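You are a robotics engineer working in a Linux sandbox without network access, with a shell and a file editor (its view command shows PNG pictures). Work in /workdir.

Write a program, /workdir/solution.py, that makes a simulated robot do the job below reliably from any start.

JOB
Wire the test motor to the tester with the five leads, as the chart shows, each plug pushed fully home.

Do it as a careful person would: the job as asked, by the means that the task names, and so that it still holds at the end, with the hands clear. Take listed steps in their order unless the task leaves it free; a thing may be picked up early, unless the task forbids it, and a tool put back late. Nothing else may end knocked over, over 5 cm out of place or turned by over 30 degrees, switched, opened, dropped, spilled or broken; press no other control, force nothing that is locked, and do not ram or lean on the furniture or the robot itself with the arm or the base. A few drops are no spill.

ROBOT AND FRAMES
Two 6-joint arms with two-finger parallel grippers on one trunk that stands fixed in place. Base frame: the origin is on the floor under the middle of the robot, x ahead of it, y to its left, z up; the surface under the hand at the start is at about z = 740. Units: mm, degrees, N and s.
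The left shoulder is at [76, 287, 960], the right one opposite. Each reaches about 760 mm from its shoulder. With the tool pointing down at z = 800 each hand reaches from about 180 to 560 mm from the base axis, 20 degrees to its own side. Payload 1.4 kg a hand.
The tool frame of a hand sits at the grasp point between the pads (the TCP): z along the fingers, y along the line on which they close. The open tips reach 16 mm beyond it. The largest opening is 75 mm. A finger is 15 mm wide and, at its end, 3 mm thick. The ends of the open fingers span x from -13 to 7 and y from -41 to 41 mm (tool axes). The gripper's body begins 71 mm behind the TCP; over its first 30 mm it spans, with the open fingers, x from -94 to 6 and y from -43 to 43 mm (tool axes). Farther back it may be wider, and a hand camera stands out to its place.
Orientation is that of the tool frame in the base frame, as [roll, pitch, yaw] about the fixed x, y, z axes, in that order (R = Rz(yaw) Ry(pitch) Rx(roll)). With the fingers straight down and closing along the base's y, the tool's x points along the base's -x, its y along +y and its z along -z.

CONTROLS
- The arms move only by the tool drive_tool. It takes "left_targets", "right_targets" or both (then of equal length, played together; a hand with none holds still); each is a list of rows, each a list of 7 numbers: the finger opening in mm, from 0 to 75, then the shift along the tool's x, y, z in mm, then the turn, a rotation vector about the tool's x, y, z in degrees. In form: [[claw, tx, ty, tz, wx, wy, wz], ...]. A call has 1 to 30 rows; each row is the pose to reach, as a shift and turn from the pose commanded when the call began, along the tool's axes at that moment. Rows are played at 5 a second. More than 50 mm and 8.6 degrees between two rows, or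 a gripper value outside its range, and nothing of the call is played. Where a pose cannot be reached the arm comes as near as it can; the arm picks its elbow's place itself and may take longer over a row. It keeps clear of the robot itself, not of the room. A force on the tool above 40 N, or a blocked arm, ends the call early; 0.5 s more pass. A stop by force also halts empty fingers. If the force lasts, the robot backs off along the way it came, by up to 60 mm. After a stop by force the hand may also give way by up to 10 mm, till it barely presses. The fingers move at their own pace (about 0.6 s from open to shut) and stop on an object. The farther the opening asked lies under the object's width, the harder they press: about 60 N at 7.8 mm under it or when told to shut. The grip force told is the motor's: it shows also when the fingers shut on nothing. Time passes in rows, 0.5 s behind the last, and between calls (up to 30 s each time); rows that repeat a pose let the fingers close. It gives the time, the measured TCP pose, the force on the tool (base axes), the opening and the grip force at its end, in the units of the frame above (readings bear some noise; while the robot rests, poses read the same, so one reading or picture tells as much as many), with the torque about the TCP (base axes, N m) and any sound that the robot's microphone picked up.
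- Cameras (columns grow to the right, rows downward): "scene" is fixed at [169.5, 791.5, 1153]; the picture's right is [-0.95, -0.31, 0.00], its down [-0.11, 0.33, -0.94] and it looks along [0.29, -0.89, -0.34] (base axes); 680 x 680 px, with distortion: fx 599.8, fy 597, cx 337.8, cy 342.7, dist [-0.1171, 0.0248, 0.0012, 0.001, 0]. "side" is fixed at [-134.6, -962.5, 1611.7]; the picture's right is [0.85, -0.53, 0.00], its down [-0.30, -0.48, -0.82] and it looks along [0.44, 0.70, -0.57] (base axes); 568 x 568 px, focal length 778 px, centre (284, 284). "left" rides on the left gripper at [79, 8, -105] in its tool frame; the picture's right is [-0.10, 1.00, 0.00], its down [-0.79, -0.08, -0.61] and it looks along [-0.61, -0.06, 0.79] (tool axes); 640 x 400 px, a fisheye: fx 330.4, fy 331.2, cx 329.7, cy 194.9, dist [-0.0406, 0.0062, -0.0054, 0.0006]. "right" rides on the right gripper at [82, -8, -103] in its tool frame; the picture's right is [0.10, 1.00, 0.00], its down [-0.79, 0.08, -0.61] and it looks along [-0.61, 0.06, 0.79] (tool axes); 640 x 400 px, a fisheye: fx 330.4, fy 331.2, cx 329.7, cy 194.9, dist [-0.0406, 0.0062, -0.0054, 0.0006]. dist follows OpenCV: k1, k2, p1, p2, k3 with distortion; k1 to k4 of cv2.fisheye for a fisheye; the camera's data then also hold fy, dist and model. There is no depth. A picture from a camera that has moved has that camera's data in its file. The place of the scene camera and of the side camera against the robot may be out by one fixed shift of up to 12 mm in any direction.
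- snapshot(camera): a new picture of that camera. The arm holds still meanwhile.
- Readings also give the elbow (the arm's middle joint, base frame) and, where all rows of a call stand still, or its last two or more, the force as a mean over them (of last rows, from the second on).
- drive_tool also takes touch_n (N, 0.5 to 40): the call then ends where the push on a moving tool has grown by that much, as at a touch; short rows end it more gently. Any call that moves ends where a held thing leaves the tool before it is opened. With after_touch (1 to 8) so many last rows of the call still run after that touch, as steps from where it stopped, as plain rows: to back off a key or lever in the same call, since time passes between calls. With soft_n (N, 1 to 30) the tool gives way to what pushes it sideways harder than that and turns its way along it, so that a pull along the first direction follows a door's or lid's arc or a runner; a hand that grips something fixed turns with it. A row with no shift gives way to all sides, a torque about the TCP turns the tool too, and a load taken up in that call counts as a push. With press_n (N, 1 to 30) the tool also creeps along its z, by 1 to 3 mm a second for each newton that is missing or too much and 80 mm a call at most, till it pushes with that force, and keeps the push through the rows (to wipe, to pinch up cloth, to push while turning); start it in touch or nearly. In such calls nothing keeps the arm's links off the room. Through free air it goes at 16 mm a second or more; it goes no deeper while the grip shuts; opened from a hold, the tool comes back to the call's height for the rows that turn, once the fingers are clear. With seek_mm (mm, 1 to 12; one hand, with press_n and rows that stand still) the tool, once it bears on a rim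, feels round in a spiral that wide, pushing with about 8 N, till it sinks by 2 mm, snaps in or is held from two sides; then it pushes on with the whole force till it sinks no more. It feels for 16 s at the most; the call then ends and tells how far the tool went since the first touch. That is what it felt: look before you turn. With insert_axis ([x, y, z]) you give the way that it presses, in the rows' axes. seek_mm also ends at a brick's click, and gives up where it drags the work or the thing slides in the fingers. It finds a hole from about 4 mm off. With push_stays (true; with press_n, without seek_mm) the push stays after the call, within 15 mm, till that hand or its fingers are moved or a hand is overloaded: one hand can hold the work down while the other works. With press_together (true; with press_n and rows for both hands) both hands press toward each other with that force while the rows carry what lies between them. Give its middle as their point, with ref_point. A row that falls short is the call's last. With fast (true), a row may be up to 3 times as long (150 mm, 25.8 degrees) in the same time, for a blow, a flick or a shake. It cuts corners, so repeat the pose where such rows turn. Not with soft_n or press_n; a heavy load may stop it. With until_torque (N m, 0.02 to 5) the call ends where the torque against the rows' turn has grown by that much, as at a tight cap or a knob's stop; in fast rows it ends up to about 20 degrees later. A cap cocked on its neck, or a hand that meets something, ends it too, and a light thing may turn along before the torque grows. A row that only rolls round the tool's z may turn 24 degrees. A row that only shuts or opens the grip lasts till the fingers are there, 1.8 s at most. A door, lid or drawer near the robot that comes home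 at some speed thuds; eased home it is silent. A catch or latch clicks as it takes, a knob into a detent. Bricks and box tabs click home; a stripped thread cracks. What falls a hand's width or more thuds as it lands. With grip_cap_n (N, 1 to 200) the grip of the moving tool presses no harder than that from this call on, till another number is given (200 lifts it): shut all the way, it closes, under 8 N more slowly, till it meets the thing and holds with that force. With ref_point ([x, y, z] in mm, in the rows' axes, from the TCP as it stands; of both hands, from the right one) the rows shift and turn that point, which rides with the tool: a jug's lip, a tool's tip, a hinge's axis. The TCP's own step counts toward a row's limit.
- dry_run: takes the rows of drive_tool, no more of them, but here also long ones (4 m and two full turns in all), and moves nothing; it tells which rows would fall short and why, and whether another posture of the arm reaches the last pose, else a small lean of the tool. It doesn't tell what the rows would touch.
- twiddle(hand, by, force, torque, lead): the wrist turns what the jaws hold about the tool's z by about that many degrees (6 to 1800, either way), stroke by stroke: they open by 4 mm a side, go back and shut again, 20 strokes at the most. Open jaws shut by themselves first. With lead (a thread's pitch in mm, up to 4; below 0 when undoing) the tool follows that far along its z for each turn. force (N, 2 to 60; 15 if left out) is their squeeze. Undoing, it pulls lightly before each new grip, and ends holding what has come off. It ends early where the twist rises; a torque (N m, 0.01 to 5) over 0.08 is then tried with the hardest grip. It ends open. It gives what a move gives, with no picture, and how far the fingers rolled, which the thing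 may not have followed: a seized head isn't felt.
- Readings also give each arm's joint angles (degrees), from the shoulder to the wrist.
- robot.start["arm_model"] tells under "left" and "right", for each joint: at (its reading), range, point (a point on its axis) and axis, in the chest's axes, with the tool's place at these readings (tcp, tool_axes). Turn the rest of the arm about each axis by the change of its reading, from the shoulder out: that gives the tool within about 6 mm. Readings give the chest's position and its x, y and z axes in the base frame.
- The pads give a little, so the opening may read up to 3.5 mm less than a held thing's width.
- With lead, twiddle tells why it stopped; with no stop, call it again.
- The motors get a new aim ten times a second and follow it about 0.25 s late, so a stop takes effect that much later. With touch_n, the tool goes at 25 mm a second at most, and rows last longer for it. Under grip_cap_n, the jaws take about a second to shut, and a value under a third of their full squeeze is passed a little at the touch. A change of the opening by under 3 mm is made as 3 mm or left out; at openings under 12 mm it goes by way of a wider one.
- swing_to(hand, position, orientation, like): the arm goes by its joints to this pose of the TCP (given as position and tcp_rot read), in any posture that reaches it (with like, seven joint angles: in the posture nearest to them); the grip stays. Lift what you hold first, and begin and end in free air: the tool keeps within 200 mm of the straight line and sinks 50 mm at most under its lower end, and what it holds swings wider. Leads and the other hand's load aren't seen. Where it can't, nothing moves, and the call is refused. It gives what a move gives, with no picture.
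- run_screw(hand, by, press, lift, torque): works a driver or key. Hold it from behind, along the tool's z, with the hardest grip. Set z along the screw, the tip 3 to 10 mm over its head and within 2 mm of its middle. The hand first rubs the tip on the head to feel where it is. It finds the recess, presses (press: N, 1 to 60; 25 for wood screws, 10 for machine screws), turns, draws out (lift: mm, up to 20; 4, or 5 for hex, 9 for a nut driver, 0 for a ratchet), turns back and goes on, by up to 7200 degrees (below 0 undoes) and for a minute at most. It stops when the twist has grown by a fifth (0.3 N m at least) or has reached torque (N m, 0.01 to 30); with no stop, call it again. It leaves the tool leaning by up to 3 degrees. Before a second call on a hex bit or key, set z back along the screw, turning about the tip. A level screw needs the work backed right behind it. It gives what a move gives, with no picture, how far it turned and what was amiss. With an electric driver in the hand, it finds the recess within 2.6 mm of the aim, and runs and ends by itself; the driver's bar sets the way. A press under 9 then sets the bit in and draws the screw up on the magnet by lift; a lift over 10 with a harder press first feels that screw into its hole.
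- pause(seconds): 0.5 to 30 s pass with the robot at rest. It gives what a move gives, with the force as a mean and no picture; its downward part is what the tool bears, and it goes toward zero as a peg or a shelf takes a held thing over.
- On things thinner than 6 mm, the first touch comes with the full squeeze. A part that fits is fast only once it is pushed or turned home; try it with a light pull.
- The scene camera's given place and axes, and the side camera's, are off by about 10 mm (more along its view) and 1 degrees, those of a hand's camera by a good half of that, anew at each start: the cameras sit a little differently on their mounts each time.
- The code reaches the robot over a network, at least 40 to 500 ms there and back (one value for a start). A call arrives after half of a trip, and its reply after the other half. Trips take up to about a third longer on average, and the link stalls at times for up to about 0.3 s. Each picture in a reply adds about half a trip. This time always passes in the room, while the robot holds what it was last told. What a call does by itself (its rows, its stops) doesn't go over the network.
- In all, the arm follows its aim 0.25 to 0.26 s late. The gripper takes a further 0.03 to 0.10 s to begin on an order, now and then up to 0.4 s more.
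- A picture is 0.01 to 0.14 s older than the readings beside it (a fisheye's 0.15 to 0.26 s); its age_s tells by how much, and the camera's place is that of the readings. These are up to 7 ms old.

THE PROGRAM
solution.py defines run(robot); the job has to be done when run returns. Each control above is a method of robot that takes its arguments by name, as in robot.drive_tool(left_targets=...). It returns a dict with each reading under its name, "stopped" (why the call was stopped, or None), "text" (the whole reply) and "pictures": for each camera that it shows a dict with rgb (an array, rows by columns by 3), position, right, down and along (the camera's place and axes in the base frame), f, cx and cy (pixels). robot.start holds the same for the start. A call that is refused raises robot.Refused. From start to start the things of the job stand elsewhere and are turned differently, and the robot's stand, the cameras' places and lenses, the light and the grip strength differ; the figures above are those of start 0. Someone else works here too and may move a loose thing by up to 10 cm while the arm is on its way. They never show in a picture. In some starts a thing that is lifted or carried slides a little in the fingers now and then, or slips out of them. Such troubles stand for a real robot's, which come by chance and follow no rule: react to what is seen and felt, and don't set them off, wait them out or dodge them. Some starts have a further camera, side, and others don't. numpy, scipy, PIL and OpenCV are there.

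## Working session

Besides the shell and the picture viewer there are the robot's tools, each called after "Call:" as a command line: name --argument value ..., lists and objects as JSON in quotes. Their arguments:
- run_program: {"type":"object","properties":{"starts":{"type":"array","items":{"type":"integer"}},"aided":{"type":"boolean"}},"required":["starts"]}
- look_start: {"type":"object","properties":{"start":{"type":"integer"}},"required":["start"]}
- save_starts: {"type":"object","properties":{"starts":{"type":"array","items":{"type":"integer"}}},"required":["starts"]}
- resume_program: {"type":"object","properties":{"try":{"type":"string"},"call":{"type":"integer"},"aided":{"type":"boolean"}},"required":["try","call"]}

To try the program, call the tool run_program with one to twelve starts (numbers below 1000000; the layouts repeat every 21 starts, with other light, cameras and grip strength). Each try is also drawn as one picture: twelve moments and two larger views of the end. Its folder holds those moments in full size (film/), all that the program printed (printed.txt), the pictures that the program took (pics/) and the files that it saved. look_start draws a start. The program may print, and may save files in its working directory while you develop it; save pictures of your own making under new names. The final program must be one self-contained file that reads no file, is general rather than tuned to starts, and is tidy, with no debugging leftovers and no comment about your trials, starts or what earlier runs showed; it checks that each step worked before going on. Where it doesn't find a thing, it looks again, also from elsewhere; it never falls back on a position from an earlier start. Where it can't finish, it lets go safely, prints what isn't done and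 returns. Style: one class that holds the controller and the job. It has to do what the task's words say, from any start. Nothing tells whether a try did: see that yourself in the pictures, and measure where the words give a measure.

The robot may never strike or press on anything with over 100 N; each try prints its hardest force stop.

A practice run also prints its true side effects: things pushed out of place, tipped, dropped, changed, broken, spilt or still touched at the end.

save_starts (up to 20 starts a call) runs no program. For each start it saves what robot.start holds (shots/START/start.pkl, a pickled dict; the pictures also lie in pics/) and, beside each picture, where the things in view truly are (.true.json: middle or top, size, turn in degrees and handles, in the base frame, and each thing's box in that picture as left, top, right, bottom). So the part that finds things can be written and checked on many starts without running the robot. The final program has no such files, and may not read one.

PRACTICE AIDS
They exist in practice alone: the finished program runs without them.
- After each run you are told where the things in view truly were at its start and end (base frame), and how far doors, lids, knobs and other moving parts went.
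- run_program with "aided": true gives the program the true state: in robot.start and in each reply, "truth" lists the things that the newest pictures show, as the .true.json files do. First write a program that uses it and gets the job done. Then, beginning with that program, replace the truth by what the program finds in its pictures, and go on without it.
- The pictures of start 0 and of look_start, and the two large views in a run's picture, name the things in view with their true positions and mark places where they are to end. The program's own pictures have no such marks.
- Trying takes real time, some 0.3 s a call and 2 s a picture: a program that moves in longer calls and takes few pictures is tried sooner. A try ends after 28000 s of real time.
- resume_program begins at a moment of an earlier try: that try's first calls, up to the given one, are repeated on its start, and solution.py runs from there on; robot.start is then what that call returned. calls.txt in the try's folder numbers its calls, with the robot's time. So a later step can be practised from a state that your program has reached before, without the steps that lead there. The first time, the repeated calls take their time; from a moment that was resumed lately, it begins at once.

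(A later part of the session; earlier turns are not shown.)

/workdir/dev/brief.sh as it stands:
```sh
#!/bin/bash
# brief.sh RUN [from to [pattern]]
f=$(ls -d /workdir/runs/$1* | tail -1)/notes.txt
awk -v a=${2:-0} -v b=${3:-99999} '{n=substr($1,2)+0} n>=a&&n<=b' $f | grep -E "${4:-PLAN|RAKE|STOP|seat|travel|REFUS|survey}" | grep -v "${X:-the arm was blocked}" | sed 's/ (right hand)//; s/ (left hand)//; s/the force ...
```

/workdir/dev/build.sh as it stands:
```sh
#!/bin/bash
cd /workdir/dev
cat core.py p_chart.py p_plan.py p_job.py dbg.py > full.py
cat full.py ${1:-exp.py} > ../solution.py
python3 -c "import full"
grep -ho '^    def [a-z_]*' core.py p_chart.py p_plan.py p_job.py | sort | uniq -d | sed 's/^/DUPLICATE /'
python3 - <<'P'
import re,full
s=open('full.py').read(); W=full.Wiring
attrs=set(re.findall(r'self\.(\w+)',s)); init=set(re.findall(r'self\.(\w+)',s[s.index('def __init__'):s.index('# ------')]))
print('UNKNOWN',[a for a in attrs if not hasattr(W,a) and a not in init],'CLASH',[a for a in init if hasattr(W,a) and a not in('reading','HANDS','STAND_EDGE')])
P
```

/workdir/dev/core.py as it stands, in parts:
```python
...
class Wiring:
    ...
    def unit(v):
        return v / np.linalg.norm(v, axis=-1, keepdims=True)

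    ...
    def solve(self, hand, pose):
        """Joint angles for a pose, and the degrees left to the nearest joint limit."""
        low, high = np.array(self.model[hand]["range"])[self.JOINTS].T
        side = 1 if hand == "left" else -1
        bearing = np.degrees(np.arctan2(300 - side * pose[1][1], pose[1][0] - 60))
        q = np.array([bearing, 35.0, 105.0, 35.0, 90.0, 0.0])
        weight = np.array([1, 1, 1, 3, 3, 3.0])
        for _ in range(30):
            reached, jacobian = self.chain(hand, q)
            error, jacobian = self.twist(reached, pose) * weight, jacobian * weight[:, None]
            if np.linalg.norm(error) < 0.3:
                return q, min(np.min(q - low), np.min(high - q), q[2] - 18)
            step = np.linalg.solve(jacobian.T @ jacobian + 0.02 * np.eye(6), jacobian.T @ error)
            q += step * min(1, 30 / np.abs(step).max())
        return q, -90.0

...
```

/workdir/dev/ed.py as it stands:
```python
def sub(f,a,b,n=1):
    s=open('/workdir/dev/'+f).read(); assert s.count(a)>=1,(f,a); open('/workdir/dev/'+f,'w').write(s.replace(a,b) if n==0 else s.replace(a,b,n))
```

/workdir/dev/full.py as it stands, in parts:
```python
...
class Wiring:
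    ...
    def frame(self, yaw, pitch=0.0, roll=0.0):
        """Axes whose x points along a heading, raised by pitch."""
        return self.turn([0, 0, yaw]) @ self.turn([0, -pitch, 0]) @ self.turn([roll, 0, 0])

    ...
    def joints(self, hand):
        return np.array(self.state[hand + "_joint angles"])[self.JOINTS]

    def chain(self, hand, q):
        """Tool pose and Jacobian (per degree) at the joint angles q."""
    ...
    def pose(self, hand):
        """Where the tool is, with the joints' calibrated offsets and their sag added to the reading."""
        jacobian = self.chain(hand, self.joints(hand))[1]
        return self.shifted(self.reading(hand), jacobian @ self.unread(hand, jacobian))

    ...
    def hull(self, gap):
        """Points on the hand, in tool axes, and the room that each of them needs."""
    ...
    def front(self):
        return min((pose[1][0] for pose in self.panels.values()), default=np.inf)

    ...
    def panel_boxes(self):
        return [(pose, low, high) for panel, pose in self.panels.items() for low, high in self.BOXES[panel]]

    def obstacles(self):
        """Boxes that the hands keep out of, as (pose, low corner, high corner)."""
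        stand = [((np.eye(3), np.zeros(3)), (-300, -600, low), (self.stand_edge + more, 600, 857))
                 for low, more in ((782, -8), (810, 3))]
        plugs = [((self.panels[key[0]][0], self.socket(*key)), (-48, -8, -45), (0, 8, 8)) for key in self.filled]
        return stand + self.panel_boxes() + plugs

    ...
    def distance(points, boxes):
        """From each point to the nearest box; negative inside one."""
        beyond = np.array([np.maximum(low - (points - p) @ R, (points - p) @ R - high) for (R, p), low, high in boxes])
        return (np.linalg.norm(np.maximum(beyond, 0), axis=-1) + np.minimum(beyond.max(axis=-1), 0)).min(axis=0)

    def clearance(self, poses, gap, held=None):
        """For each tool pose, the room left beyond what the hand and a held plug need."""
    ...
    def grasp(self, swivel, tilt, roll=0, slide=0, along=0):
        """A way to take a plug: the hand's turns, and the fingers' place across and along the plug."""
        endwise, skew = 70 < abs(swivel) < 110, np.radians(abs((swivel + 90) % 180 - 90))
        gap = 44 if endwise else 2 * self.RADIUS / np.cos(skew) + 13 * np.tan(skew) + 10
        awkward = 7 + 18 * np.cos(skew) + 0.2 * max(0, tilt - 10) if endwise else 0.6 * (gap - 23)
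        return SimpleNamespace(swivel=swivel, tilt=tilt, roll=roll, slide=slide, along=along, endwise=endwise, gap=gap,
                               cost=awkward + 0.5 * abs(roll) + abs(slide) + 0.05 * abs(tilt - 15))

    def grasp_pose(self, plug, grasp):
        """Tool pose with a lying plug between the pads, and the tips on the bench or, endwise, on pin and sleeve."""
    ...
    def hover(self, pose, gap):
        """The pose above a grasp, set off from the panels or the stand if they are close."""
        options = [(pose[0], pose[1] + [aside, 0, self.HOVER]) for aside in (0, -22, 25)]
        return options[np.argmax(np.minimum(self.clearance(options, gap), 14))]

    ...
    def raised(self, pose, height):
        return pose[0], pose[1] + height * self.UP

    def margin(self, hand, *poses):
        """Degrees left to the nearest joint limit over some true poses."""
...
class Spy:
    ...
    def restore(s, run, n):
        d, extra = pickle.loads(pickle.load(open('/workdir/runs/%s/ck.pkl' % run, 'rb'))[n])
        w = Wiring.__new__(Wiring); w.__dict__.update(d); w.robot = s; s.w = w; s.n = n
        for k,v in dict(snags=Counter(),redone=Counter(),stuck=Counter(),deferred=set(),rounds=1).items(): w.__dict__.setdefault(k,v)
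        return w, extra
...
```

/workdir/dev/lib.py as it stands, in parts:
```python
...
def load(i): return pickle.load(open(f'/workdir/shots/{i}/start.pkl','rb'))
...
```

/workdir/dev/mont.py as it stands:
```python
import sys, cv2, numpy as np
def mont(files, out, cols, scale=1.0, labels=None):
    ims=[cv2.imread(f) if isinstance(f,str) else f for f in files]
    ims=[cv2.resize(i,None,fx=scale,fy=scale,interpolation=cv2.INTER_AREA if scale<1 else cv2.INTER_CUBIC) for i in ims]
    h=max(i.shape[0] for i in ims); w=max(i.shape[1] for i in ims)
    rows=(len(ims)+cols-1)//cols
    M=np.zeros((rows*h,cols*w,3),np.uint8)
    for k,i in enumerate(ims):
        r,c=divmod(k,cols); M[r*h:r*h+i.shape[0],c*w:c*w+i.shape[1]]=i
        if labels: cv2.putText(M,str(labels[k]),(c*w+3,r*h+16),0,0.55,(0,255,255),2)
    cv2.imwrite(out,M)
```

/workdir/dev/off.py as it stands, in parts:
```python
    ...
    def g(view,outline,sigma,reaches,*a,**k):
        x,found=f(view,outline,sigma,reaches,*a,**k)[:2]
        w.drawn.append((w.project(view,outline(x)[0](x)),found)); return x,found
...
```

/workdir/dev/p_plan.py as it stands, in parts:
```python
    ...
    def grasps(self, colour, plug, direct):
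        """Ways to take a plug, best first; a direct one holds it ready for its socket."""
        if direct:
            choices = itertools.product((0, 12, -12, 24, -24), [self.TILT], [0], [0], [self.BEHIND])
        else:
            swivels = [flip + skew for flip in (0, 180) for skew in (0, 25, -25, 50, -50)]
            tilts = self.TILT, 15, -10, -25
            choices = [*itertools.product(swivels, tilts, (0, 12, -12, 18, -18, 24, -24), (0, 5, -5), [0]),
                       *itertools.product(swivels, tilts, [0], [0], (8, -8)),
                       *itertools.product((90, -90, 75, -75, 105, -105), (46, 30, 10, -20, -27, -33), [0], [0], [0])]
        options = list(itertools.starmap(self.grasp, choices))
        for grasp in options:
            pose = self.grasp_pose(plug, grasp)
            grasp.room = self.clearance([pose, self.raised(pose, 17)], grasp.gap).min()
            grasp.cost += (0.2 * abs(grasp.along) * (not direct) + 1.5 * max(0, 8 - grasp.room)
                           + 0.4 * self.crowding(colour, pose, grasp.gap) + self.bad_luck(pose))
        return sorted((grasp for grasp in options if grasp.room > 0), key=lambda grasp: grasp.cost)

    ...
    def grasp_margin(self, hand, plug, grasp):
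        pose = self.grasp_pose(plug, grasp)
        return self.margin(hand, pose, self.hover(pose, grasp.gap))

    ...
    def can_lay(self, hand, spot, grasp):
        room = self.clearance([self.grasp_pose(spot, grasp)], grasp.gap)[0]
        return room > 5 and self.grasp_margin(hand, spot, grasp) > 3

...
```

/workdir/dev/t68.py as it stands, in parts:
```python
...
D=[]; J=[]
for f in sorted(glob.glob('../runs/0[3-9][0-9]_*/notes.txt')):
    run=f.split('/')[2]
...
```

View /workdir/view/a.png

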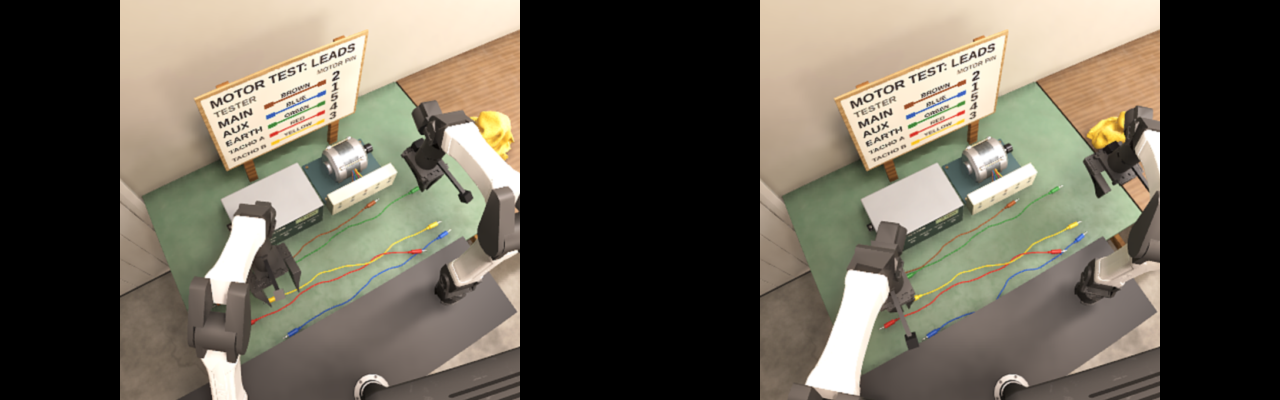

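```bash
cd /workdir/dev; cat > t69.py <<'E'
from off import *
import full,os,re
out=[]
for d in sorted(glob.glob('../runs/0[34][0-9]_*')):
    run=d.split('/')[-1]
    if not os.path.exists(d+'/ck.pkl') or not os.path.exists(d+'/log.pkl'): continue
    try: w,_=restore(run,0)
    except Exception as e: continue
    for e in pickle.load(open(d+'/log.pkl','rb')):
        r=e[3]
        if e[1]!='drive_tool' or 'left_position' not in r: continue
        hand='left' if 'left_targets' in e[2] else 'right'
        w.state=r; lean=re.search(r'the \w+ ([a-z ]+) leant on something, up to (\d+)',r['text'])
        R,p=w.pose(hand)
        if R[0,2]>0.2 and not lean: continue
        J=w.chain(hand,w.joints(hand))[1]; a=J[3:,4]/np.linalg.norm(J[3:,4])
        W=p+R@[-44,0,-167]
        ds=w.distance(W+np.outer([0,40,60,80,100],a),w.panel_boxes())
        if lean or ds[3]<50: out.append((run,e[0],hand,lean and lean.groups(),ds.round(0).tolist(),p.round(0).tolist()))
for o in sorted(out,key=lambda o:o[4][3])[:45]: print(*o)
print([o for o in out if o[3] and o[4][3]>50])
E
python3 t69.py
```

```text
031_start46 108 left ('forearm', '11') [68.0, 40.0, 31.0, 28.0, 9.0] [454.0, 68.0, 771.0]
031_start46 109 left ('forearm', '10') [68.0, 39.0, 30.0, 28.0, 8.0] [455.0, 67.0, 770.0]
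031_start46 101 left ('forearm', '6') [71.0, 42.0, 33.0, 29.0, 10.0] [452.0, 73.0, 778.0]
031_start46 104 left ('forearm', '8') [70.0, 41.0, 32.0, 29.0, 10.0] [452.0, 70.0, 774.0]
031_start46 105 left ('forearm', '9') [70.0, 41.0, 31.0, 29.0, 10.0] [453.0, 70.0, 773.0]
031_start46 107 left ('forearm', '7') [70.0, 41.0, 31.0, 29.0, 10.0] [453.0, 70.0, 772.0]
031_start46 103 left ('forearm', '5') [74.0, 45.0, 33.0, 30.0, 14.0] [449.0, 76.0, 779.0]
031_start46 106 left ('forearm', '9') [70.0, 41.0, 31.0, 30.0, 10.0] [453.0, 70.0, 772.0]
031_start46 110 left ('forearm', '10') [89.0, 57.0, 41.0, 30.0, 31.0] [425.0, 79.0, 778.0]
031_start46 102 left ('forearm', '8') [72.0, 43.0, 33.0, 31.0, 13.0] [451.0, 72.0, 774.0]
040_start149 53 left None [61.0, 44.0, 37.0, 31.0, 26.0] [309.0, 160.0, 771.0]
040_start152 101 left None [105.0, 68.0, 49.0, 31.0, 13.0] [200.0, 165.0, 794.0]
040_start149 54 left None [62.0, 44.0, 38.0, 32.0, 26.0] [309.0, 161.0, 771.0]
040_start149 55 left None [61.0, 44.0, 38.0, 32.0, 27.0] [309.0, 161.0, 771.0]
040_start149 56 left None [62.0, 44.0, 38.0, 32.0, 27.0] [308.0, 161.0, 773.0]
040_start149 57 left None [77.0, 52.0, 41.0, 32.0, 26.0] [286.0, 162.0, 794.0]
031_start44 52 left ('forearm', '19') [81.0, 54.0, 42.0, 33.0, 25.0] [259.0, -0.0, 801.0]
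037_start131 89 left None [107.0, 69.0, 51.0, 33.0, 14.0] [198.0, 166.0, 795.0]
042_start194 173 left None [105.0, 69.0, 51.0, 33.0, 16.0] [199.0, 157.0, 794.0]
031_start44 54 left ('forearm', '9') [83.0, 55.0, 43.0, 34.0, 26.0] [258.0, -1.0, 802.0]
040_start149 52 left ('forearm', '8') [64.0, 46.0, 39.0, 34.0, 28.0] [309.0, 162.0, 773.0]
031_start44 50 left ('forearm', '13') [88.0, 59.0, 46.0, 35.0, 26.0] [252.0, 13.0, 811.0]
031_start44 51 left ('forearm', '34') [84.0, 56.0, 44.0, 35.0, 27.0] [258.0, 2.0, 806.0]
031_start44 53 left ('forearm', '19') [83.0, 56.0, 44.0, 35.0, 27.0] [260.0, -0.0, 804.0]
033_start53 85 left ('forearm', '15') [78.0, 52.0, 41.0, 35.0, 31.0] [275.0, 28.0, 770.0]
033_start65 52 left ('forearm', '20') [82.0, 55.0, 44.0, 35.0, 28.0] [267.0, -6.0, 802.0]
037_start131 81 left None [109.0, 71.0, 53.0, 35.0, 16.0] [198.0, 167.0, 796.0]
037_start137 81 left ('forearm', '13') [78.0, 51.0, 41.0, 35.0, 30.0] [276.0, 54.0, 770.0]
040_start149 50 left ('forearm', '5') [83.0, 58.0, 46.0, 35.0, 25.0] [291.0, 157.0, 803.0]
040_start149 51 left None [83.0, 58.0, 46.0, 35.0, 25.0] [291.0, 157.0, 802.0]
040_start152 94 left None [108.0, 72.0, 53.0, 35.0, 17.0] [200.0, 165.0, 798.0]
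042_start173 105 left None [106.0, 70.0, 52.0, 35.0, 17.0] [198.0, 151.0, 795.0]
031_start32 66 left ('forearm', '13') [80.0, 53.0, 43.0, 36.0, 31.0] [272.0, 26.0, 772.0]
031_start32 67 left ('forearm', '11') [79.0, 53.0, 42.0, 36.0, 31.0] [273.0, 25.0, 771.0]
031_start32 68 left ('forearm', '14') [79.0, 53.0, 42.0, 36.0, 32.0] [274.0, 24.0, 771.0]
033_start53 80 left ('forearm', '7') [82.0, 55.0, 44.0, 36.0, 31.0] [271.0, 31.0, 775.0]
033_start53 81 left ('forearm', '5') [82.0, 54.0, 43.0, 36.0, 31.0] [271.0, 31.0, 775.0]
033_start53 82 left ('forearm', '6') [81.0, 53.0, 43.0, 36.0, 31.0] [273.0, 30.0, 773.0]
033_start53 83 left ('forearm', '13') [80.0, 53.0, 42.0, 36.0, 31.0] [274.0, 29.0, 771.0]
033_start53 84 left ('forearm', '11') [79.0, 53.0, 42.0, 36.0, 31.0] [274.0, 28.0, 771.0]
033_start65 54 left ('forearm', '10') [84.0, 57.0, 45.0, 36.0, 29.0] [266.0, -7.0, 804.0]
037_start128 49 left ('forearm', '19') [88.0, 60.0, 47.0, 36.0, 27.0] [261.0, 0.0, 809.0]
037_start128 50 left ('forearm', '20') [88.0, 60.0, 47.0, 36.0, 27.0] [261.0, 0.0, 809.0]
037_start137 77 left ('forearm', '9') [81.0, 53.0, 43.0, 36.0, 31.0] [272.0, 57.0, 775.0]
037_start137 78 left ('forearm', '10') [80.0, 53.0, 42.0, 36.0, 31.0] [273.0, 56.0, 773.0]
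[('031_start44', 55, 'left', ('forearm', '8'), [298.0, 283.0, 277.0, 272.0, 268.0], [243.0, 129.0, 954.0]), ('033_start43', 454, 'left', ('forearm', '11'), [111.0, 82.0, 70.0, 62.0, 58.0], [450.0, 246.0, 785.0]), ('033_start47', 76, 'left', ('forearm', '5'), [302.0, 289.0, 283.0, 279.0, 276.0], [231.0, 174.0, 959.0]), ('033_start65', 55, 'left', ('forearm', '9'), [300.0, 285.0, 278.0, 273.0, 268.0], [247.0, 127.0, 956.0]), ('037_start136', 97, 'right', ('forearm', '5'), [96.0, 133.0, 150.0, 166.0, 182.0], [424.0, -237.0, 765.0]), ('037_start136', 98, 'right', ('forearm', '8'), [94.0, 131.0, 148.0, 164.0, 179.0], [426.0, -236.0, 764.0]), ('037_start136', 99, 'right', ('forearm', '7'), [93.0, 130.0, 147.0, 162.0, 178.0], [428.0, -235.0, 762.0]), ('037_start136', 100, 'right', ('forearm', '8'), [93.0, 130.0, 147.0, 162.0, 178.0], [428.0, -235.0, 761.0]), ('037_start136', 101, 'right', ('forearm', '11'), [92.0, 129.0, 146.0, 161.0, 177.0], [429.0, -235.0, 761.0]), ('037_start136', 102, 'right', ('forearm', '9'), [92.0, 129.0, 146.0, 161.0, 177.0], [430.0, -235.0, 761.0]), ('037_start136', 103, 'right', ('forearm', '9'), [107.0, 142.0, 160.0, 178.0, 193.0], [421.0, -240.0, 788.0]), ('040_start152', 54, 'right', ('forearm', '4'), [63.0, 95.0, 113.0, 132.0, 151.0], [279.0, -361.0, 767.0]), ('040_start152', 55, 'right', ('forearm', '4'), [63.0, 95.0, 113.0, 132.0, 151.0], [279.0, -361.0, 768.0])]
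```

```bash
cd /workdir/dev; cat > t69.py <<'E'
from off import *
import full,os,re,collections
out=[]; kinds=collections.Counter()
for d in sorted(glob.glob('../runs/0[3-9][0-9]_*')):
    run=d.split('/')[-1]
    if run[:3] not in sys.argv[1:] or not os.path.exists(d+'/ck.pkl') or not os.path.exists(d+'/log.pkl'): continue
    try: w,_=restore(run,0)
    except Exception as e: continue
    was=False; group=[]
    for e in pickle.load(open(d+'/log.pkl','rb')):
        r=e[3]
        if e[1]!='drive_tool' or 'left_position' not in r: continue
        for l in r['text'].split('\n'):
            if ':' not in l or l.startswith('stopped'): kinds[re.sub(r'[\d.]+|left|right','#',l)[:110]]+=1
        hand='left' if 'left_targets' in e[2] else 'right'
        w.state=r; lean=re.search(r'the \w+ ([a-z ]+) leant on something, up to (\d+)',r['text'])
        if lean:
            R,p=w.pose(hand); J=w.chain(hand,w.joints(hand))[1]; a=J[3:,4]/np.linalg.norm(J[3:,4])*(1 if hand=='left' else -1)
            ds=w.distance(p+R@[-44,0,-167]+np.outer([0,40,60,80,100],a),w.panel_boxes())
            group.append((ds[3],run,e[0],hand,lean.groups(),ds.round(0).tolist(),p.round(0).tolist(),R[:,2].round(2).tolist()))
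        elif group: out.append(min(group)[1:]+(len(group),max(int(g[4][1]) for g in group))); group=[]
for o in out: print(*o)
for k,v in kinds.most_common(): print(v,k)
E
python3 t69.py 031 033 037 040 042
```

```text
031_start32 67 left ('forearm', '11') [79.0, 53.0, 42.0, 36.0, 31.0] [273.0, 25.0, 771.0] [-0.32, -0.02, -0.95] 8 14
031_start44 52 left ('forearm', '19') [81.0, 54.0, 42.0, 33.0, 25.0] [259.0, -0.0, 801.0] [-0.51, -0.07, -0.86] 6 34
031_start46 109 left ('forearm', '10') [68.0, 39.0, 30.0, 28.0, 8.0] [455.0, 67.0, 770.0] [0.08, 0.38, -0.92] 10 11
033_start43 453 left ('forearm', '11') [95.0, 61.0, 47.0, 38.0, 34.0] [453.0, 245.0, 758.0] [0.05, 0.65, -0.76] 7 11
033_start47 73 left ('forearm', '16') [79.0, 54.0, 45.0, 39.0, 34.0] [260.0, 49.0, 790.0] [-0.43, -0.02, -0.9] 4 16
033_start47 76 left ('forearm', '5') [302.0, 289.0, 283.0, 279.0, 276.0] [231.0, 174.0, 959.0] [-0.01, -0.0, -1.0] 1 5
033_start53 85 left ('forearm', '15') [78.0, 52.0, 41.0, 35.0, 31.0] [275.0, 28.0, 770.0] [-0.31, -0.02, -0.95] 8 15
033_start65 52 left ('forearm', '20') [82.0, 55.0, 44.0, 35.0, 28.0] [267.0, -6.0, 802.0] [-0.5, -0.07, -0.86] 6 20
037_start128 50 left ('forearm', '20') [88.0, 60.0, 47.0, 36.0, 27.0] [261.0, 0.0, 809.0] [-0.52, -0.04, -0.85] 6 20
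037_start136 102 right ('forearm', '9') [92.0, 58.0, 45.0, 38.0, 39.0] [430.0, -235.0, 761.0] [0.16, -0.38, -0.91] 7 11
037_start137 81 left ('forearm', '13') [78.0, 51.0, 41.0, 35.0, 30.0] [276.0, 54.0, 770.0] [-0.31, -0.02, -0.95] 8 14
040_start149 50 left ('forearm', '5') [83.0, 58.0, 46.0, 35.0, 25.0] [291.0, 157.0, 803.0] [-0.53, -0.04, -0.85] 1 5
040_start149 52 left ('forearm', '8') [64.0, 46.0, 39.0, 34.0, 28.0] [309.0, 162.0, 773.0] [-0.55, -0.03, -0.84] 1 8
040_start152 54 right ('forearm', '4') [63.0, 42.0, 34.0, 27.0, 24.0] [279.0, -361.0, 767.0] [-0.54, -0.03, -0.84] 2 4
040_start158 82 left ('forearm', '13') [80.0, 53.0, 42.0, 36.0, 31.0] [274.0, 27.0, 771.0] [-0.32, -0.02, -0.95] 8 13
042_start170 47 left ('forearm', '25') [89.0, 61.0, 48.0, 37.0, 29.0] [258.0, 3.0, 810.0] [-0.52, -0.03, -0.85] 1 25
042_start170 77 left ('forearm', '17') [91.0, 62.0, 48.0, 37.0, 28.0] [255.0, 19.0, 815.0] [-0.54, -0.02, -0.84] 1 17
042_start170 107 left ('forearm', '21') [90.0, 62.0, 48.0, 37.0, 29.0] [257.0, 6.0, 813.0] [-0.53, -0.01, -0.85] 1 21
042_start179 77 left ('forearm', '13') [80.0, 53.0, 43.0, 37.0, 31.0] [275.0, 55.0, 773.0] [-0.31, -0.01, -0.95] 8 14
643 stopped in row # (# hand): the arm was blocked; the commanded pose is now the measured one
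94 the # forearm leant on something, up to # N
16 stopped in row # (# hand): the held thing # the tool; the commanded pose is now the measured one
15 stopped in row # (# hand): the force on the tool passed its limit at # N (the readings are from after the stop
3 stopped in row # (# hand): the arm was blocked (forearm on something outside); the commanded pose is now the m
2 stopped in row # (# hand): the arm was blocked (hand on something outside); the commanded pose is now the meas
```

```bash
cd /workdir/dev; cat > t70.py <<'E'
from off import *
import full,os,re,collections
S=[]
for d in sorted(glob.glob('../runs/0[3-9][0-9]_*')):
    run=d.split('/')[-1]
    if run[:3] not in sys.argv[1:] or not os.path.exists(d+'/ck.pkl') or not os.path.exists(d+'/log.pkl'): continue
    try: w,_=restore(run,0)
    except Exception as e: continue
    prev=None
    for e in pickle.load(open(d+'/log.pkl','rb')):
        r=e[3]
        if e[1]!='drive_tool' or 'left_position' not in r: continue
        hand='left' if 'left_targets' in e[2] else 'right'
        w.state=r; lean='leant' in r['text']
        R,p=w.pose(hand); J=w.chain(hand,w.joints(hand))[1]; a=J[3:,4]/np.linalg.norm(J[3:,4])*(1 if hand=='left' else -1)
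        W=p+R@[-44,0,-167]
        if prev and prev[0] and lean: S.append(prev[1])
        item=(lean,W,a,R[:,2],w.panel_boxes(),run,e[0])
        if not lean and w.distance(W[None]+80*a,w.panel_boxes())[0]<60: S.append(item)
        prev=lean,item
L=np.array([s[0] for s in S]); print(len(S),L.sum())
t=np.radians(np.arange(0,360,15))
for k in (50,60,70,80,90):
  for r in (15,20,25,30,35):
    D=np.array([w.distance(np.vstack([W+kk*a+r*(np.outer(np.cos(t),z)+np.outer(np.sin(t),np.cross(a,z))) for kk in (k,k-15,k-30)]),B).min() for _,W,a,z,B,*_ in S])
    print(k,r,'contact',np.percentile(D[L],[0,10,50,90,100]).round(0),'free',np.sort(D[~L])[:12].round(0))
E
python3 t70.py 031 033 037 040 042
```

```text
931 75
50 15 contact [20. 24. 36. 44. 45.] free [23. 23. 23. 24. 24. 24. 24. 25. 25. 25. 25. 26.]
50 20 contact [16. 20. 33. 41. 43.] free [18. 18. 18. 19. 20. 20. 20. 20. 20. 21. 21. 21.]
50 25 contact [12. 16. 29. 39. 41.] free [13. 13. 13. 15. 15. 15. 16. 16. 16. 16. 16. 16.]
50 30 contact [ 8. 12. 25. 37. 40.] free [ 8.  8.  8. 10. 11. 11. 11. 11. 11. 11. 12. 12.]
50 35 contact [ 4.  8. 21. 36. 40.] free [3. 4. 4. 6. 6. 7. 7. 7. 7. 7. 7. 7.]
60 15 contact [15. 19. 31. 36. 37.] free [20. 20. 21. 21. 21. 21. 21. 22. 22. 22. 22. 22.]
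60 20 contact [10. 15. 26. 33. 35.] free [15. 16. 16. 16. 16. 17. 17. 17. 17. 17. 18. 18.]
60 25 contact [ 6. 10. 22. 30. 32.] free [11. 12. 12. 12. 12. 12. 12. 13. 13. 13. 13. 13.]
60 30 contact [ 2.  6. 19. 28. 31.] free [7. 7. 7. 7. 7. 8. 8. 8. 8. 8. 9. 9.]
60 35 contact [ 0.  3. 15. 26. 30.] free [3. 3. 3. 3. 3. 4. 4. 4. 4. 4. 4. 4.]
70 15 contact [15. 16. 26. 30. 31.] free [17. 17. 17. 17. 17. 18. 18. 18. 18. 18. 18. 19.]
70 20 contact [10. 11. 21. 26. 27.] free [12. 12. 13. 13. 13. 13. 13. 14. 14. 14. 14. 14.]
70 25 contact [ 5.  6. 17. 22. 24.] free [7. 8. 8. 8. 8. 8. 9. 9. 9. 9. 9. 9.]
70 30 contact [ 1.  2. 13. 19. 22.] free [3. 3. 4. 4. 4. 4. 4. 5. 5. 5. 5. 5.]
70 35 contact [-3. -1.  8. 17. 20.] free [-1. -0.  0.  0.  0.  1.  1.  1.  1.  1.  1.  1.]
80 15 contact [13. 16. 22. 25. 26.] free [14. 14. 14. 15. 15. 15. 15. 15. 15. 16. 16. 16.]
80 20 contact [ 8. 11. 17. 20. 22.] free [ 9.  9.  9. 10. 10. 10. 10. 10. 11. 11. 11. 11.]
80 25 contact [ 4.  6. 13. 16. 17.] free [4. 5. 5. 5. 6. 6. 6. 6. 6. 6. 7. 7.]
80 30 contact [ 0.  2.  8. 12. 14.] free [0. 1. 1. 2. 2. 2. 2. 2. 3. 3. 3. 3.]
80 35 contact [-3. -2.  4.  8. 11.] free [-3. -2. -2. -2. -2. -2. -1. -1. -1. -1. -1. -1.]
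90 15 contact [11. 16. 19. 22. 25.] free [ 9.  9. 10. 10. 10. 10. 10. 10. 10. 11. 11. 11.]
90 20 contact [ 6. 11. 15. 18. 20.] free [7. 7. 7. 7. 8. 8. 8. 8. 8. 8. 8. 9.]
90 25 contact [ 2.  6. 10. 13. 15.] free [3. 3. 3. 3. 3. 3. 3. 4. 4. 4. 4. 4.]
90 30 contact [-0.  2.  5.  8. 10.] free [-1. -1. -1. -1. -1. -1. -1. -0. -0. -0. -0. -0.]
90 35 contact [-4. -1.  0.  3.  5.] free [-5. -5. -5. -4. -4. -4. -4. -4. -4. -4. -4. -4.]
```

```bash
cd /workdir/dev; python3 - <<'E'
s=open('t70.py').read().split('L=np.array')[0]
s=s.replace("item=(lean,W,a,R[:,2],","b=J[3:,3]/np.linalg.norm(J[3:,3]); item=(lean,W,np.array([a,b*(1 if hand=='left' else -1),np.cross(a,b)]),R[:,2],")
s+='''pickle.dump(S,open('/tmp/S.pkl','wb'))
'''
open('t70.py','w').write(s)
E
python3 t70.py 031 033 037 040 042; cat > t71.py <<'E'
from off import *
import full,itertools
S=pickle.load(open('/tmp/S.pkl','rb')); L=np.array([s[0] for s in S]); print(S[0][2].round(2),S[0][5:])
G=np.array(list(itertools.product(range(40,111,5),range(-40,41,5),range(-40,61,5))),float)
D=np.array([full.Wiring.distance(s[1]+G@s[2],s[4]) for s in S])
free=D[~L].min(0)   # largest radius with no false contact
gap=D[L]-free       # how far each contact is from being explained
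left=np.ones(L.sum(),bool); best=np.full(L.sum(),99.)
for it in range(3):
    sc=np.maximum(np.minimum(gap,best[:,None]),0); j=np.argmin((sc**2).mean(0)); best=np.minimum(best,gap[:,j])
    print(G[j],'r',free[j].round(1),'contact gaps',np.percentile(best,[0,25,50,75,90,100]).round(1))
for r,g in zip([s[5:] for s in S if s[0]],best): 
    if g>4: print(r,g.round(1),end='; ')
E
python3 t71.py
```

```text
[[ 0.9 -0.3 -0.1]
 [ 0.3  0.9 -0. ]
 [ 0.1 -0.   1. ]] ('031_start29', 90)
[ 60.  10. -25.] r 24.1 contact gaps [-18.5  -4.8  -3.2   1.7   4.8   6.6]
[105.  10. -40.] r -9.0 contact gaps [-18.5  -4.8  -3.2   0.3   3.    6.6]
[ 80.   5. -40.] r 3.4 contact gaps [-18.5  -4.8  -3.3  -0.    1.4   3.6]
```

```bash
cd /workdir/dev; cat >> t71.py <<'E'
print()
for g in ([60,0,-25],[65,0,-20],[70,0,-20],[70,0,-15],[75,0,-15],[60,10,-25],[70,10,-20],[70,0,-30],[80,0,0]):
    j=np.flatnonzero((G==g).all(1))[0]; top=D[L,j].max(); bad=sorted({s[5] for s,d,l in zip(S,D[:,j],L) if not l and d<top+2})
    print(g,'contact',np.percentile(D[L,j],[0,50,90,100]).round(0),'free',np.sort(D[~L,j])[[0,5,20,50]].round(0),len(bad))
E
python3 t71.py | tail -9; cat t_plan.py; cat t60.py | head -40
```

```text
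[60, 0, -25] contact [12. 24. 32. 33.] free [17. 19. 21. 31.] 20
[65, 0, -20] contact [13. 24. 30. 32.] free [19. 21. 23. 31.] 21
[70, 0, -20] contact [13. 22. 26. 28.] free [18. 18. 22. 28.] 20
[70, 0, -15] contact [17. 26. 30. 32.] free [21. 22. 24. 31.] 17
[75, 0, -15] contact [17. 24. 27. 29.] free [19. 20. 24. 28.] 16
[60, 10, -25] contact [ 6. 21. 29. 31.] free [24. 25. 28. 30.] 19
[70, 10, -20] contact [ 8. 20. 25. 27.] free [18. 24. 26. 28.] 15
[70, 0, -30] contact [ 7. 14. 22. 23.] free [14. 15. 18. 21.] 22
[80, 0, 0] contact [27. 36. 39. 41.] free [21. 24. 29. 33.] 22
from off import *
import time
L=pickle.load(open('layouts.pkl','rb')); P=pickle.load(open('panels.pkl','rb')); P[6]=(582,-15); P[20]=(532,135); P[3]=(432,35)
chart={'brown':(0,1),'blue':(1,0),'green':(2,4),'red':(3,3),'yellow':(4,2)}
for k in map(int,sys.argv[1:]):
    w=mk(load(k),'full'); w.clutter={c:np.zeros((0,3)) for c in chart}; w.chart={c:[('tester',a),('motor',b)] for c,(a,b) in chart.items()}
    w.panels={'tester':(np.eye(3),np.array([P[k][0],P[k][1],785.])),'motor':(np.eye(3),np.array([P[k][0],P[k][1]-273,785.]))}
    pl=[(c,(w.frame(h),np.array([p[0],p[1],746.5])),2.5) for c,p,h in L[k][1]]
    out=[]; t=time.time()
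    while pl:
        j=w.jobs(pl)[0]; s=w.plan(j); p=j.plug; c=j.colour
        pl=[e for e in pl if e[1] is not p]
        if not s: out.append('[%s %d,%d NONE]'%(c,p[1][0]-P[k][0],p[1][1])); continue
        if s.spot:
            g=s.grasp; out.append('[%s%s %d,%d: '%(c[:3],'B'*j.blocked,p[1][0]-P[k][0],p[1][1])+'%s sw%d t%d r%d s%d c%d->%d,%d,%d]'%(s.hand[0],g.swivel,g.tilt,g.roll,g.slide,s.cost,s.spot[1][0]-P[k][0],s.spot[1][1],w.heading(s.spot)))
            pl.append((c,s.spot,2.5)); w.shifted_ends[j.key]+=1
            if w.shifted_ends[j.key]>3: pl.pop()
        else:
            w.filled[j.key]=c; out.append('%s%s%s%d/c%d'%('' if (s.hand=='left')==(j.key[0]=='tester') else 'x','B'*j.blocked,s.hand[0],s.grasp.swivel,s.cost))
    print(k,'%.0fs'%(time.time()-t),*out,flush=True)
from off import *
import itertools,full,os
from collections import defaultdict
S={}
for f in glob.glob('/workdir/runs/*/start.pkl'):
    n=int(os.path.basename(os.path.dirname(f)).split('start')[-1].split('_')[0])
    try: s=pickle.load(open(f,'rb'))
    except Exception: continue
    if s['time_s']==0 and 'left' in s['pictures'] and s.get('truth'): S[n]=s
H=defaultdict(list)
for n,s in sorted(S.items()):
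    w=full.Wiring(SimpleNamespace(start=s)); T=s['truth']['things'] if isinstance(s['truth'],dict) else s['truth']
    for h in w.HANDS:
        v=w.view(h,s['pictures'][h]); raw=v.rgb.copy()
        g=lambda seen:(w.BENCH_RGB/seen*seen.sum()/w.BENCH_RGB.sum()).astype(np.float32)
        def byhue(im):
            hue,sat,val=cv2.split(cv2.cvtColor(im,cv2.COLOR_RGB2HSV)); return g(np.median(im[(hue>70)&(hue<170)&(sat>.12)&(val>60)&(val<220)],axis=0))
        px=w.project(v,np.array(list(itertools.product(range(290,421,5),range(-300,251,5),[740.])))); ok=w.sample(w.past_hand(v),px[None])[0]>.99
        geo=g(np.median(w.sample(raw,px[None])[0][ok],axis=0)); both=geo*byhue(raw*geo)
        for t in T:
            if not t['name'].endswith(' plug'): continue
            c=t['name'].split()[0]; q=w.project(v,np.array(t['centre'])).round().astype(int)
            if not(20<q[0]<620 and 20<q[1]<380): continue
            sl=np.s_[q[1]-14:q[1]+15,q[0]-14:q[0]+15]; lo,hi=w.COLOURS[c][:2]
            hs=cv2.cvtColor(raw[sl]*both,cv2.COLOR_RGB2HSV); m=((hs[...,0]-lo+4)%360<hi-lo+8)&(hs[...,1]>.36)
            m=cv2.erode(np.uint8(m),np.ones((3,3)))>0
            if m.sum()<15: continue
            rgb=np.median(raw[sl][m],axis=0)
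            for name,G in(('old',byhue(raw)),('geo',geo),('both',both)):
                a=cv2.cvtColor(np.float32(rgb*G)[None,None],cv2.COLOR_RGB2HSV)[0,0]; H[c,name].append(((a[0]+30)%360-30,a[1]))
for k,v in sorted(H.items()): v=np.array(v); print(k,len(v),np.percentile(v[:,0],[1,10,50,90,99]).round(1).tolist(),'sd %.2f'%v[:,0].std(),np.percentile(v[:,1],[1,50]).round(2).tolist())
```

```bash
cd /workdir/dev; ./build.sh; nproc; for k in 2 3 5 11 6 14 16 18 1 4; do (python3 t_plan.py $k > /tmp/old_$k.txt 2>&1 &) ; done; sleep 5; python3 - <<'E'
from ed import sub
sub('core.py','''        """Joint angles for a pose, and the degrees left to the nearest joint limit."""''','''        """Joint angles for a pose, and its margin: the degrees left to a joint's limit or the mm left at the wrist."""''')
sub('core.py','''                return q, min(np.min(q - low), np.min(high - q), q[2] - 18)
''','''                ahead, across = side * self.unit(jacobian[3:, 4]), self.unit(jacobian[3:, 3])
                housing = pose[1] + pose[0] @ self.WRIST + 70 * ahead - 15 * np.cross(ahead, across)
                return q, min(*(q - low), *(high - q), q[2] - 18, self.distance(housing, self.obstacles()) - 28)
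''')
E
grep -n "FINGERTIP = " core.py; sleep 60; cat /tmp/old_{2,3,5,11,6,14,16,18,1,4}.txt | grep -o "^[0-9]* \|\[[^]]*\]" | tr '\n' ' ' | sed 's/ \([0-9][0-9]*\)  /\n\1 /g'
```

```text
UNKNOWN [] CLASH []
2
36:    FINGERTIP = np.array([6.5, 0.0, 16.0])
2  [blu -253,103: l sw-90 t-33 r0 s0 c10->-170,43,62] [blu -227,-445: r sw90 t-20 r0 s0 c8->-170,-385,-87] [bro -29,-304: r sw0 t15 r18 s0 c9->-70,-244,-55] [red -231,-338: r sw90 t-27 r0 s0 c9->-150,-338,-83]
3 [red -249,-443: r sw90 t-33 r0 s0 c9->-170,-443,-94] [blu -229,-350: r sw90 t-20 r0 s0 c8->-170,-350,-98] [broB -45,19: r sw0 t15 r-12 s0 c6->-170,19,92] [red -212,104: l sw180 t15 r-12 s0 c6->-170,104,85]
5 [blu -253,-364: r sw90 t-33 r0 s0 c10->-170,-364,-92] [gre -37,118: l sw155 t-25 r0 s0 c6->-70,178,85] [blu -247,184: l sw-90 t-27 r0 s0 c9->-170,284,90]
11 [blu -239,-469: r sw90 t-20 r0 s0 c8->-170,-469,-92] [bluB -224,78: l sw-90 t-20 r0 s0 c8->-170,78,90] [gre -4,-507: r sw0 t-10 r0 s0 c1->-70,-507,-85]
6 [yel -203,313: l sw0 t15 r0 s0 c0->-210,253,102]
14 [bro -10,-330: r sw0 t15 r24 s5 c23->-70,-330,-81] [gre -33,76: r sw0 t15 r-18 s0 c9->-70,16,90]
16 [bro -13,-332: r sw0 t15 r24 s5 c19->-70,-332,-85] [bro -21,215: l sw180 t41 r0 s0 c1->-70,215,87]
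18 [gre -13,-292: r sw0 t15 r24 s5 c19->-70,-352,-85]
1 [gre -46,137: l sw0 t-25 r0 s0 c3->-70,137,94] [gre -4,-410: r sw0 t-10 r0 s0 c1->-70,-410,-85]
4 [broB -50,110: r sw0 t15 r-12 s0 c6->-90,140,57] 
```

```bash
cd /workdir/dev; python3 - <<'E'
from ed import sub
sub('core.py','''    FINGERTIP = np.array([6.5, 0.0, 16.0])
''','''    FINGERTIP, WRIST = np.array([6.5, 0.0, 16.0]), np.array([-44.0, 0.0, -167.0])
''')
E
./build.sh; (python3 t_plan.py 2 3 5 11 1 > /tmp/new_a.txt 2>&1 &) ; python3 t_plan.py 6 14 16 18 4 > /tmp/new_b.txt; sleep 10; cat /tmp/new_?.txt | grep -o "^[0-9]* [0-9]*s\|\[[^]]*\]" | tr '\n' ' ' | sed 's/ \([0-9][0-9]* [0-9]*s\)/\n\1 /g'; head -qc 8 /tmp/old_*.txt
```

```text
UNKNOWN [] CLASH []
2 7s [blu -253,103: l sw-90 t-33 r0 s0 c10->-130,163,92] [blu -227,-445: r sw90 t-20 r0 s0 c8->-170,-385,-87] [bro -29,-304: r sw0 t15 r18 s0 c9->-70,-244,-55] [red -231,-338: r sw90 t-27 r0 s0 c9->-130,-438,-113]
3 7s  [red -249,-443: r sw90 t-33 r0 s0 c9->-170,-443,-94] [blu -229,-350: r sw90 t-20 r0 s0 c8->-170,-350,-98] [broB -45,19: r sw0 t15 r-12 s0 c6->-170,19,92] [red -212,104: l sw180 t15 r-12 s0 c6->-170,104,85]
5 4s  [blu -253,-364: r sw90 t-27 r0 s0 c16->-170,-364,-92] [gre -37,118: l sw155 t-25 r0 s0 c6->-70,178,85] [blu -247,184: l sw-90 t-27 r0 s0 c9->-170,284,90]
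11 4s  [blu -239,-469: r sw90 t-20 r0 s0 c8->-170,-469,-92] [bluB -224,78: l sw-90 t-20 r0 s0 c8->-170,78,60] [gre -4,-507: r sw0 t-10 r0 s0 c1->-70,-507,-85]
6 4s  [yel -203,313: l sw0 t15 r0 s0 c0->-210,253,102]
14 3s  [bro -10,-330: r sw0 t15 r24 s5 c23->-70,-330,-81] [gre -33,76: r sw0 t15 r-18 s0 c9->-70,16,90]
16 3s  [bro -13,-332: r sw0 t15 r24 s5 c19->-70,-332,-85] [bro -21,215: l sw180 t41 r0 s0 c1->-70,215,87]
18 2s  [gre -13,-292: r sw0 t15 r24 s5 c19->-70,-352,-85]
4 2s  [broB -50,110: r sw0 t15 r-12 s0 c6->-90,140,57] 1 17s [g11 19s [14 15s [16 16s [18 9s r02 22s [b3 23s [r4 12s xl5 19s [b6 19s l-
```

```bash
cd /workdir/dev; cat > t72.py <<'E'
from off import *
import full
w,_=restore('042_start170',0); print(w.stand_edge, w.front())
for dx in (1,-3,-8,-12):
    plug=(w.frame(92),np.array([w.stand_edge+dx,105,746.5])); s=''
    for t in (-20,-27,-30,-33,-36,-39):
        g=w.grasp(-90,t); pose=w.grasp_pose(plug,g); pts,room=w.hull(g.gap)
        c=w.clearance([pose,w.raised(pose,17)],g.gap); W=pts@pose[0].T+pose[1]; d=w.distance(W,w.obstacles())-room
        s+=' | t%d room %.0f,%.0f @%s m %.0f,%.0f'%(t,*c,pts[d.argmin()].round().astype(int).tolist(),w.margin('left',pose),w.margin('left',w.hover(pose,g.gap)))
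    print(dx,s)
E
python3 t72.py; grep -h "survey" ../runs/04[02]_*/notes.txt | awk '{print $NF}' | tr '\n' ' '; for r in ../runs/0[34]*/; do grep -A1 -h "PLAN.*{-\?90.0 -[23]" $r/notes.txt 2>/dev/null | grep spot | head -3 | sed -E 's/.*\(([0-9]+) .*T\(([0-9]+) .*/\1 \2/' | awk -v e=$(grep survey $r/notes.txt 2>/dev/null | awk '{print $NF}' | tail -1) '{printf "%.0f ", ($1-e)-($2-178)}'; done
```

```text
184.52873190930634 438.6260046057311
1  | t-20 room 4,-1 @[6, 43, -45] m 50,41 | t-27 room 11,3 @[6, 43, -45] m 44,35 | t-30 room 13,5 @[6, 30, -13] m 41,29 | t-33 room 14,7 @[6, 28, -2] m 38,21 | t-36 room 14,9 @[6, 28, -2] m 35,16 | t-39 room 11,11 @[6, 28, -2] m 32,11
-3  | t-20 room -0,-3 @[6, 43, -45] m 50,41 | t-27 room 7,0 @[6, 43, -45] m 45,35 | t-30 room 9,2 @[6, 30, -13] m 42,33 | t-33 room 11,4 @[6, 30, -13] m 39,25 | t-36 room 12,6 @[6, 30, -13] m 36,20 | t-39 room 11,7 @[6, 28, -2] m 33,15
-8  | t-20 room -3,-8 @[6, 43, -45] m 49,42 | t-27 room 2,-3 @[6, 43, -45] m 45,36 | t-30 room 4,-2 @[6, 30, -13] m 43,33 | t-33 room 6,-0 @[6, 30, -13] m 40,30 | t-36 room 8,1 @[6, 30, -13] m 37,25 | t-39 room 9,2 @[6, 30, -13] m 34,21
-12  | t-20 room -6,-11 @[6, 47, -55] m 48,42 | t-27 room -1,-6 @[6, 43, -45] m 46,37 | t-30 room 2,-6 @[6, 30, -13] m 43,34 | t-33 room 3,-4 @[6, 30, -13] m 40,31 | t-36 room 4,-3 @[6, 30, -13] m 38,29 | t-39 room 6,-2 @[6, 30, -13] m 35,25
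169.0 174.1 183.5 175.6 171.3 172.8 177.8 168.3 183.7 182.1 179.4 171.8 184.5 176.8 171.1 178.1 168.8 183.8 179.7 179.0 171.5 171.7 184.5 172.3 -13 3 -4 -8 -4 -6 -8 -13 3 -5 -5 -8 -4 -5 -9 -13 4 -4 0 -6 -6 -8 -13 4 -4 -4 -4 -6 -8 -13 3 -6 -8 
```

```bash
cd /workdir/dev; python3 - <<'E'
from ed import sub
sub('core.py','self.distance(housing, self.obstacles()) - 28)','self.distance(housing, self.obstacles()) - 25)')
sub('p_plan.py','(46, 30, 10, -20, -27, -33)','(46, 30, 10, -20, -27, -32, -37)')
sub('p_plan.py','''        return sorted((grasp for grasp in options if grasp.room > 0), key=lambda grasp: grasp.cost)''','''        least = max(2 - 3 * self.rounds, -6)
        return sorted((grasp for grasp in options if grasp.room > least), key=lambda grasp: grasp.cost)''')
sub('p_plan.py','return room > 5 and self.grasp_margin(hand, spot, grasp) > 3','return room > 5 and self.grasp_margin(hand, spot, grasp) > 8')
E
./build.sh; for r in ../runs/04[02]_* ../runs/037_*; do grep -B1 -H "passed its limit\|hand on something" $r/notes.txt | sed 's#../runs/##; s#/notes.txt##; s/the force on the tool passed its limit//' | cut -c1-130; done | grep -v "^--"
```

```text
UNKNOWN [] CLASH []
040_start152-#307 gap 10.5 [5.8 0. 1. ] [ 0. 26.]
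040_start152:#312 STOP right row 7 (right hand):  at 40 N 
040_start152-#866 press (12 8) tip [35.1 4.9 24.6] 
040_start152:#867 STOP right row 8 (right hand): the arm was blocked (hand on something outside)
040_start153-#362 travel right 23 room -18 need 12 200 35
040_start153:#363 STOP right row 19 (right hand):  at 44 N 
040_start153-#365 spot 0.80 0.94 77 (381 283 747 y101 p0.6) T(386 285 747 t90) 0
040_start153:#366 STOP right row 24 (right hand): the arm was blocked (hand on something outside)
040_start161-#104 down -1.5 [-0.6 -0.5 1.5 0. 0.1 -0. ] [-2.9 -0.1 3.2]
040_start161:#105 STOP right row 1 (right hand):  at 40 N 
040_start161-#843 gap 12.9 [-2.6 0. -0.4] [ 0. 14.4]
040_start161:#844 STOP right row 7 (right hand):  at 40 N 
042_start176-#456 down -1.5 [-1.6 0.2 1.4 -0.3 0.4 0.1] [-1.0 0.7 4.8]
042_start176:#457 STOP right row 1 (right hand):  at 40 N 
042_start179-#1226 held 0.48 0.62 [18.2 0.1 4.6] [-0.4 -3.4]
042_start179:#1227 STOP right row 3 (right hand):  at 45 N 
042_start179-#1236 held 0.53 0.61 [18.2 0.1 4.6] [-0.4 -3.4]
042_start179:#1237 STOP right row 5 (right hand):  at 50 N 
042_start179-#1238 held 0.48 0.59 [18.2 0.1 4.6] [-0.4 -3.4]
042_start179:#1239 STOP right row 6 (right hand):  at 48 N 
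042_start179-#1239 press (6 3.5) tip [ 3.8 7.2 11.6] 
042_start179:#1240 STOP right row 4 (right hand):  at 50 N 
042_start179-#1696 sight 4 False tip [-27.8 4.5 18. ] bias [ 1.5 -1.6 29.2 0.4 22. 0.5] (365 -201 814 y0 p-21.8) T(372 -193 794 t8
042_start179:#1697 STOP right row 11 (right hand):  at 41 N 
042_start179-#1698 sight 5 True tip [-25.1 14.5 14.6] bias [-9. -1.4 29.4 0.5 21.8 1. ] (366 -192 800 y1 p-1.1) T(380 -185 779 t10
042_start179:#1699 STOP right row 3 (right hand):  at 42 N 
037_start132-#136 gap 11.9 [6.1 0. 1.6] [0. 0.]
037_start132:#143 STOP right row 2 (right hand):  at 40 N 
```

```bash
cd /workdir/dev; W=150 ./brief.sh 042_start176 445 470 '.' | grep -v scan; W=170 ./brief.sh 040_start152 852 868 '.' | grep -v scan; python3 outc.py 042 2>/dev/null | tail -20
```

```text
#448 PLAN yellow (motor 2) right {12 41 0 0 -8.7 0 26.1 7.1 21.6} None False
#452 spot 0.76 0.74 50 (387 -266 746 y-93 p-0) T(386 -265 746 t90) 0
#456 down -1.5 [-1.6 0.2 1.4 -0.3 0.4 0.1] [-1 0.7 4.8]
#457 STOP right row 1: force at 40 N 
#457 gap 2.7 [10.6 0. -4.5] [ 0. -1.1]
#459 MARK right
#464 PLAN yellow (motor 2) right {90 10 0 0 0 1 44 8.5 43.6} (([ 440.3 -269.4 746.5]) (-70.06163211947901)) False
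#468 spot 0.73 0.78 52 (404 -270 745 y-69 p0) T(401 -274 746 t90) 0
#852 down 1.5 [-4.1 -0.1 2.1 -0. 0.8 0.3] [-0.7 1.6 4.2]
#853 gap 10.9 [8.8 0. 4.7] [ 0. -0.2]
#855 held 0.32 0.43 [17.4 1.2 5.1] [ 0.9 -0.8]
#858 sight 5 False tip [-22.4 -4.5 6.9] bias [ 0.4 -1.1 0.8 -0.1 0.5 -0. ] (371 -192 792 y-0 p0.1) T(339 -196 801 t91)
#858 held 0.29 0.44 [15.3 1.1 14.1] [ 1.2 -0.2]
#860 sight 5 True tip [-3.2 -0.5 -2.3] bias [ 1.4 -0.1 0.5 -0.5 0.5 -0.3] (390 -188 783 y0 p-0.5) T(359 -192 784 t90)
#862 sight 4 False tip [-5.1 -1.1 0.7] bias [ 0.6 0.1 1.1 -0.2 0.6 -0.1] (388 -189 786 y1 p-0.1) T(358 -193 786 t90)
#864 sight 4 False tip [-2.4 -0.4 0.8] bias [ 0.4 0.1 1.1 -0.1 0.7 -0. ] (391 -188 786 y1 p0.2) T(361 -193 786 t90)
#865 press (6 3.5) tip [22.6 3.6 14.3] 
#866 press (12 8) tip [35.1 4.9 24.6] 
#867 press (22 24) tip [25.3 2.8 17.7] 
all [('ok', 107), ('shift', 52), ('slid', 31), ('replan', 6), ('nohole', 6), ('gap', 4), ('nodown', 2), ('badhold', 1), ('notseated', 1), ('snag', 1), ('falsein', 1), ('phantom', 1)]
first [('slid', 7), ('gap', 3), ('notseated', 1), ('nodown', 1)]
```

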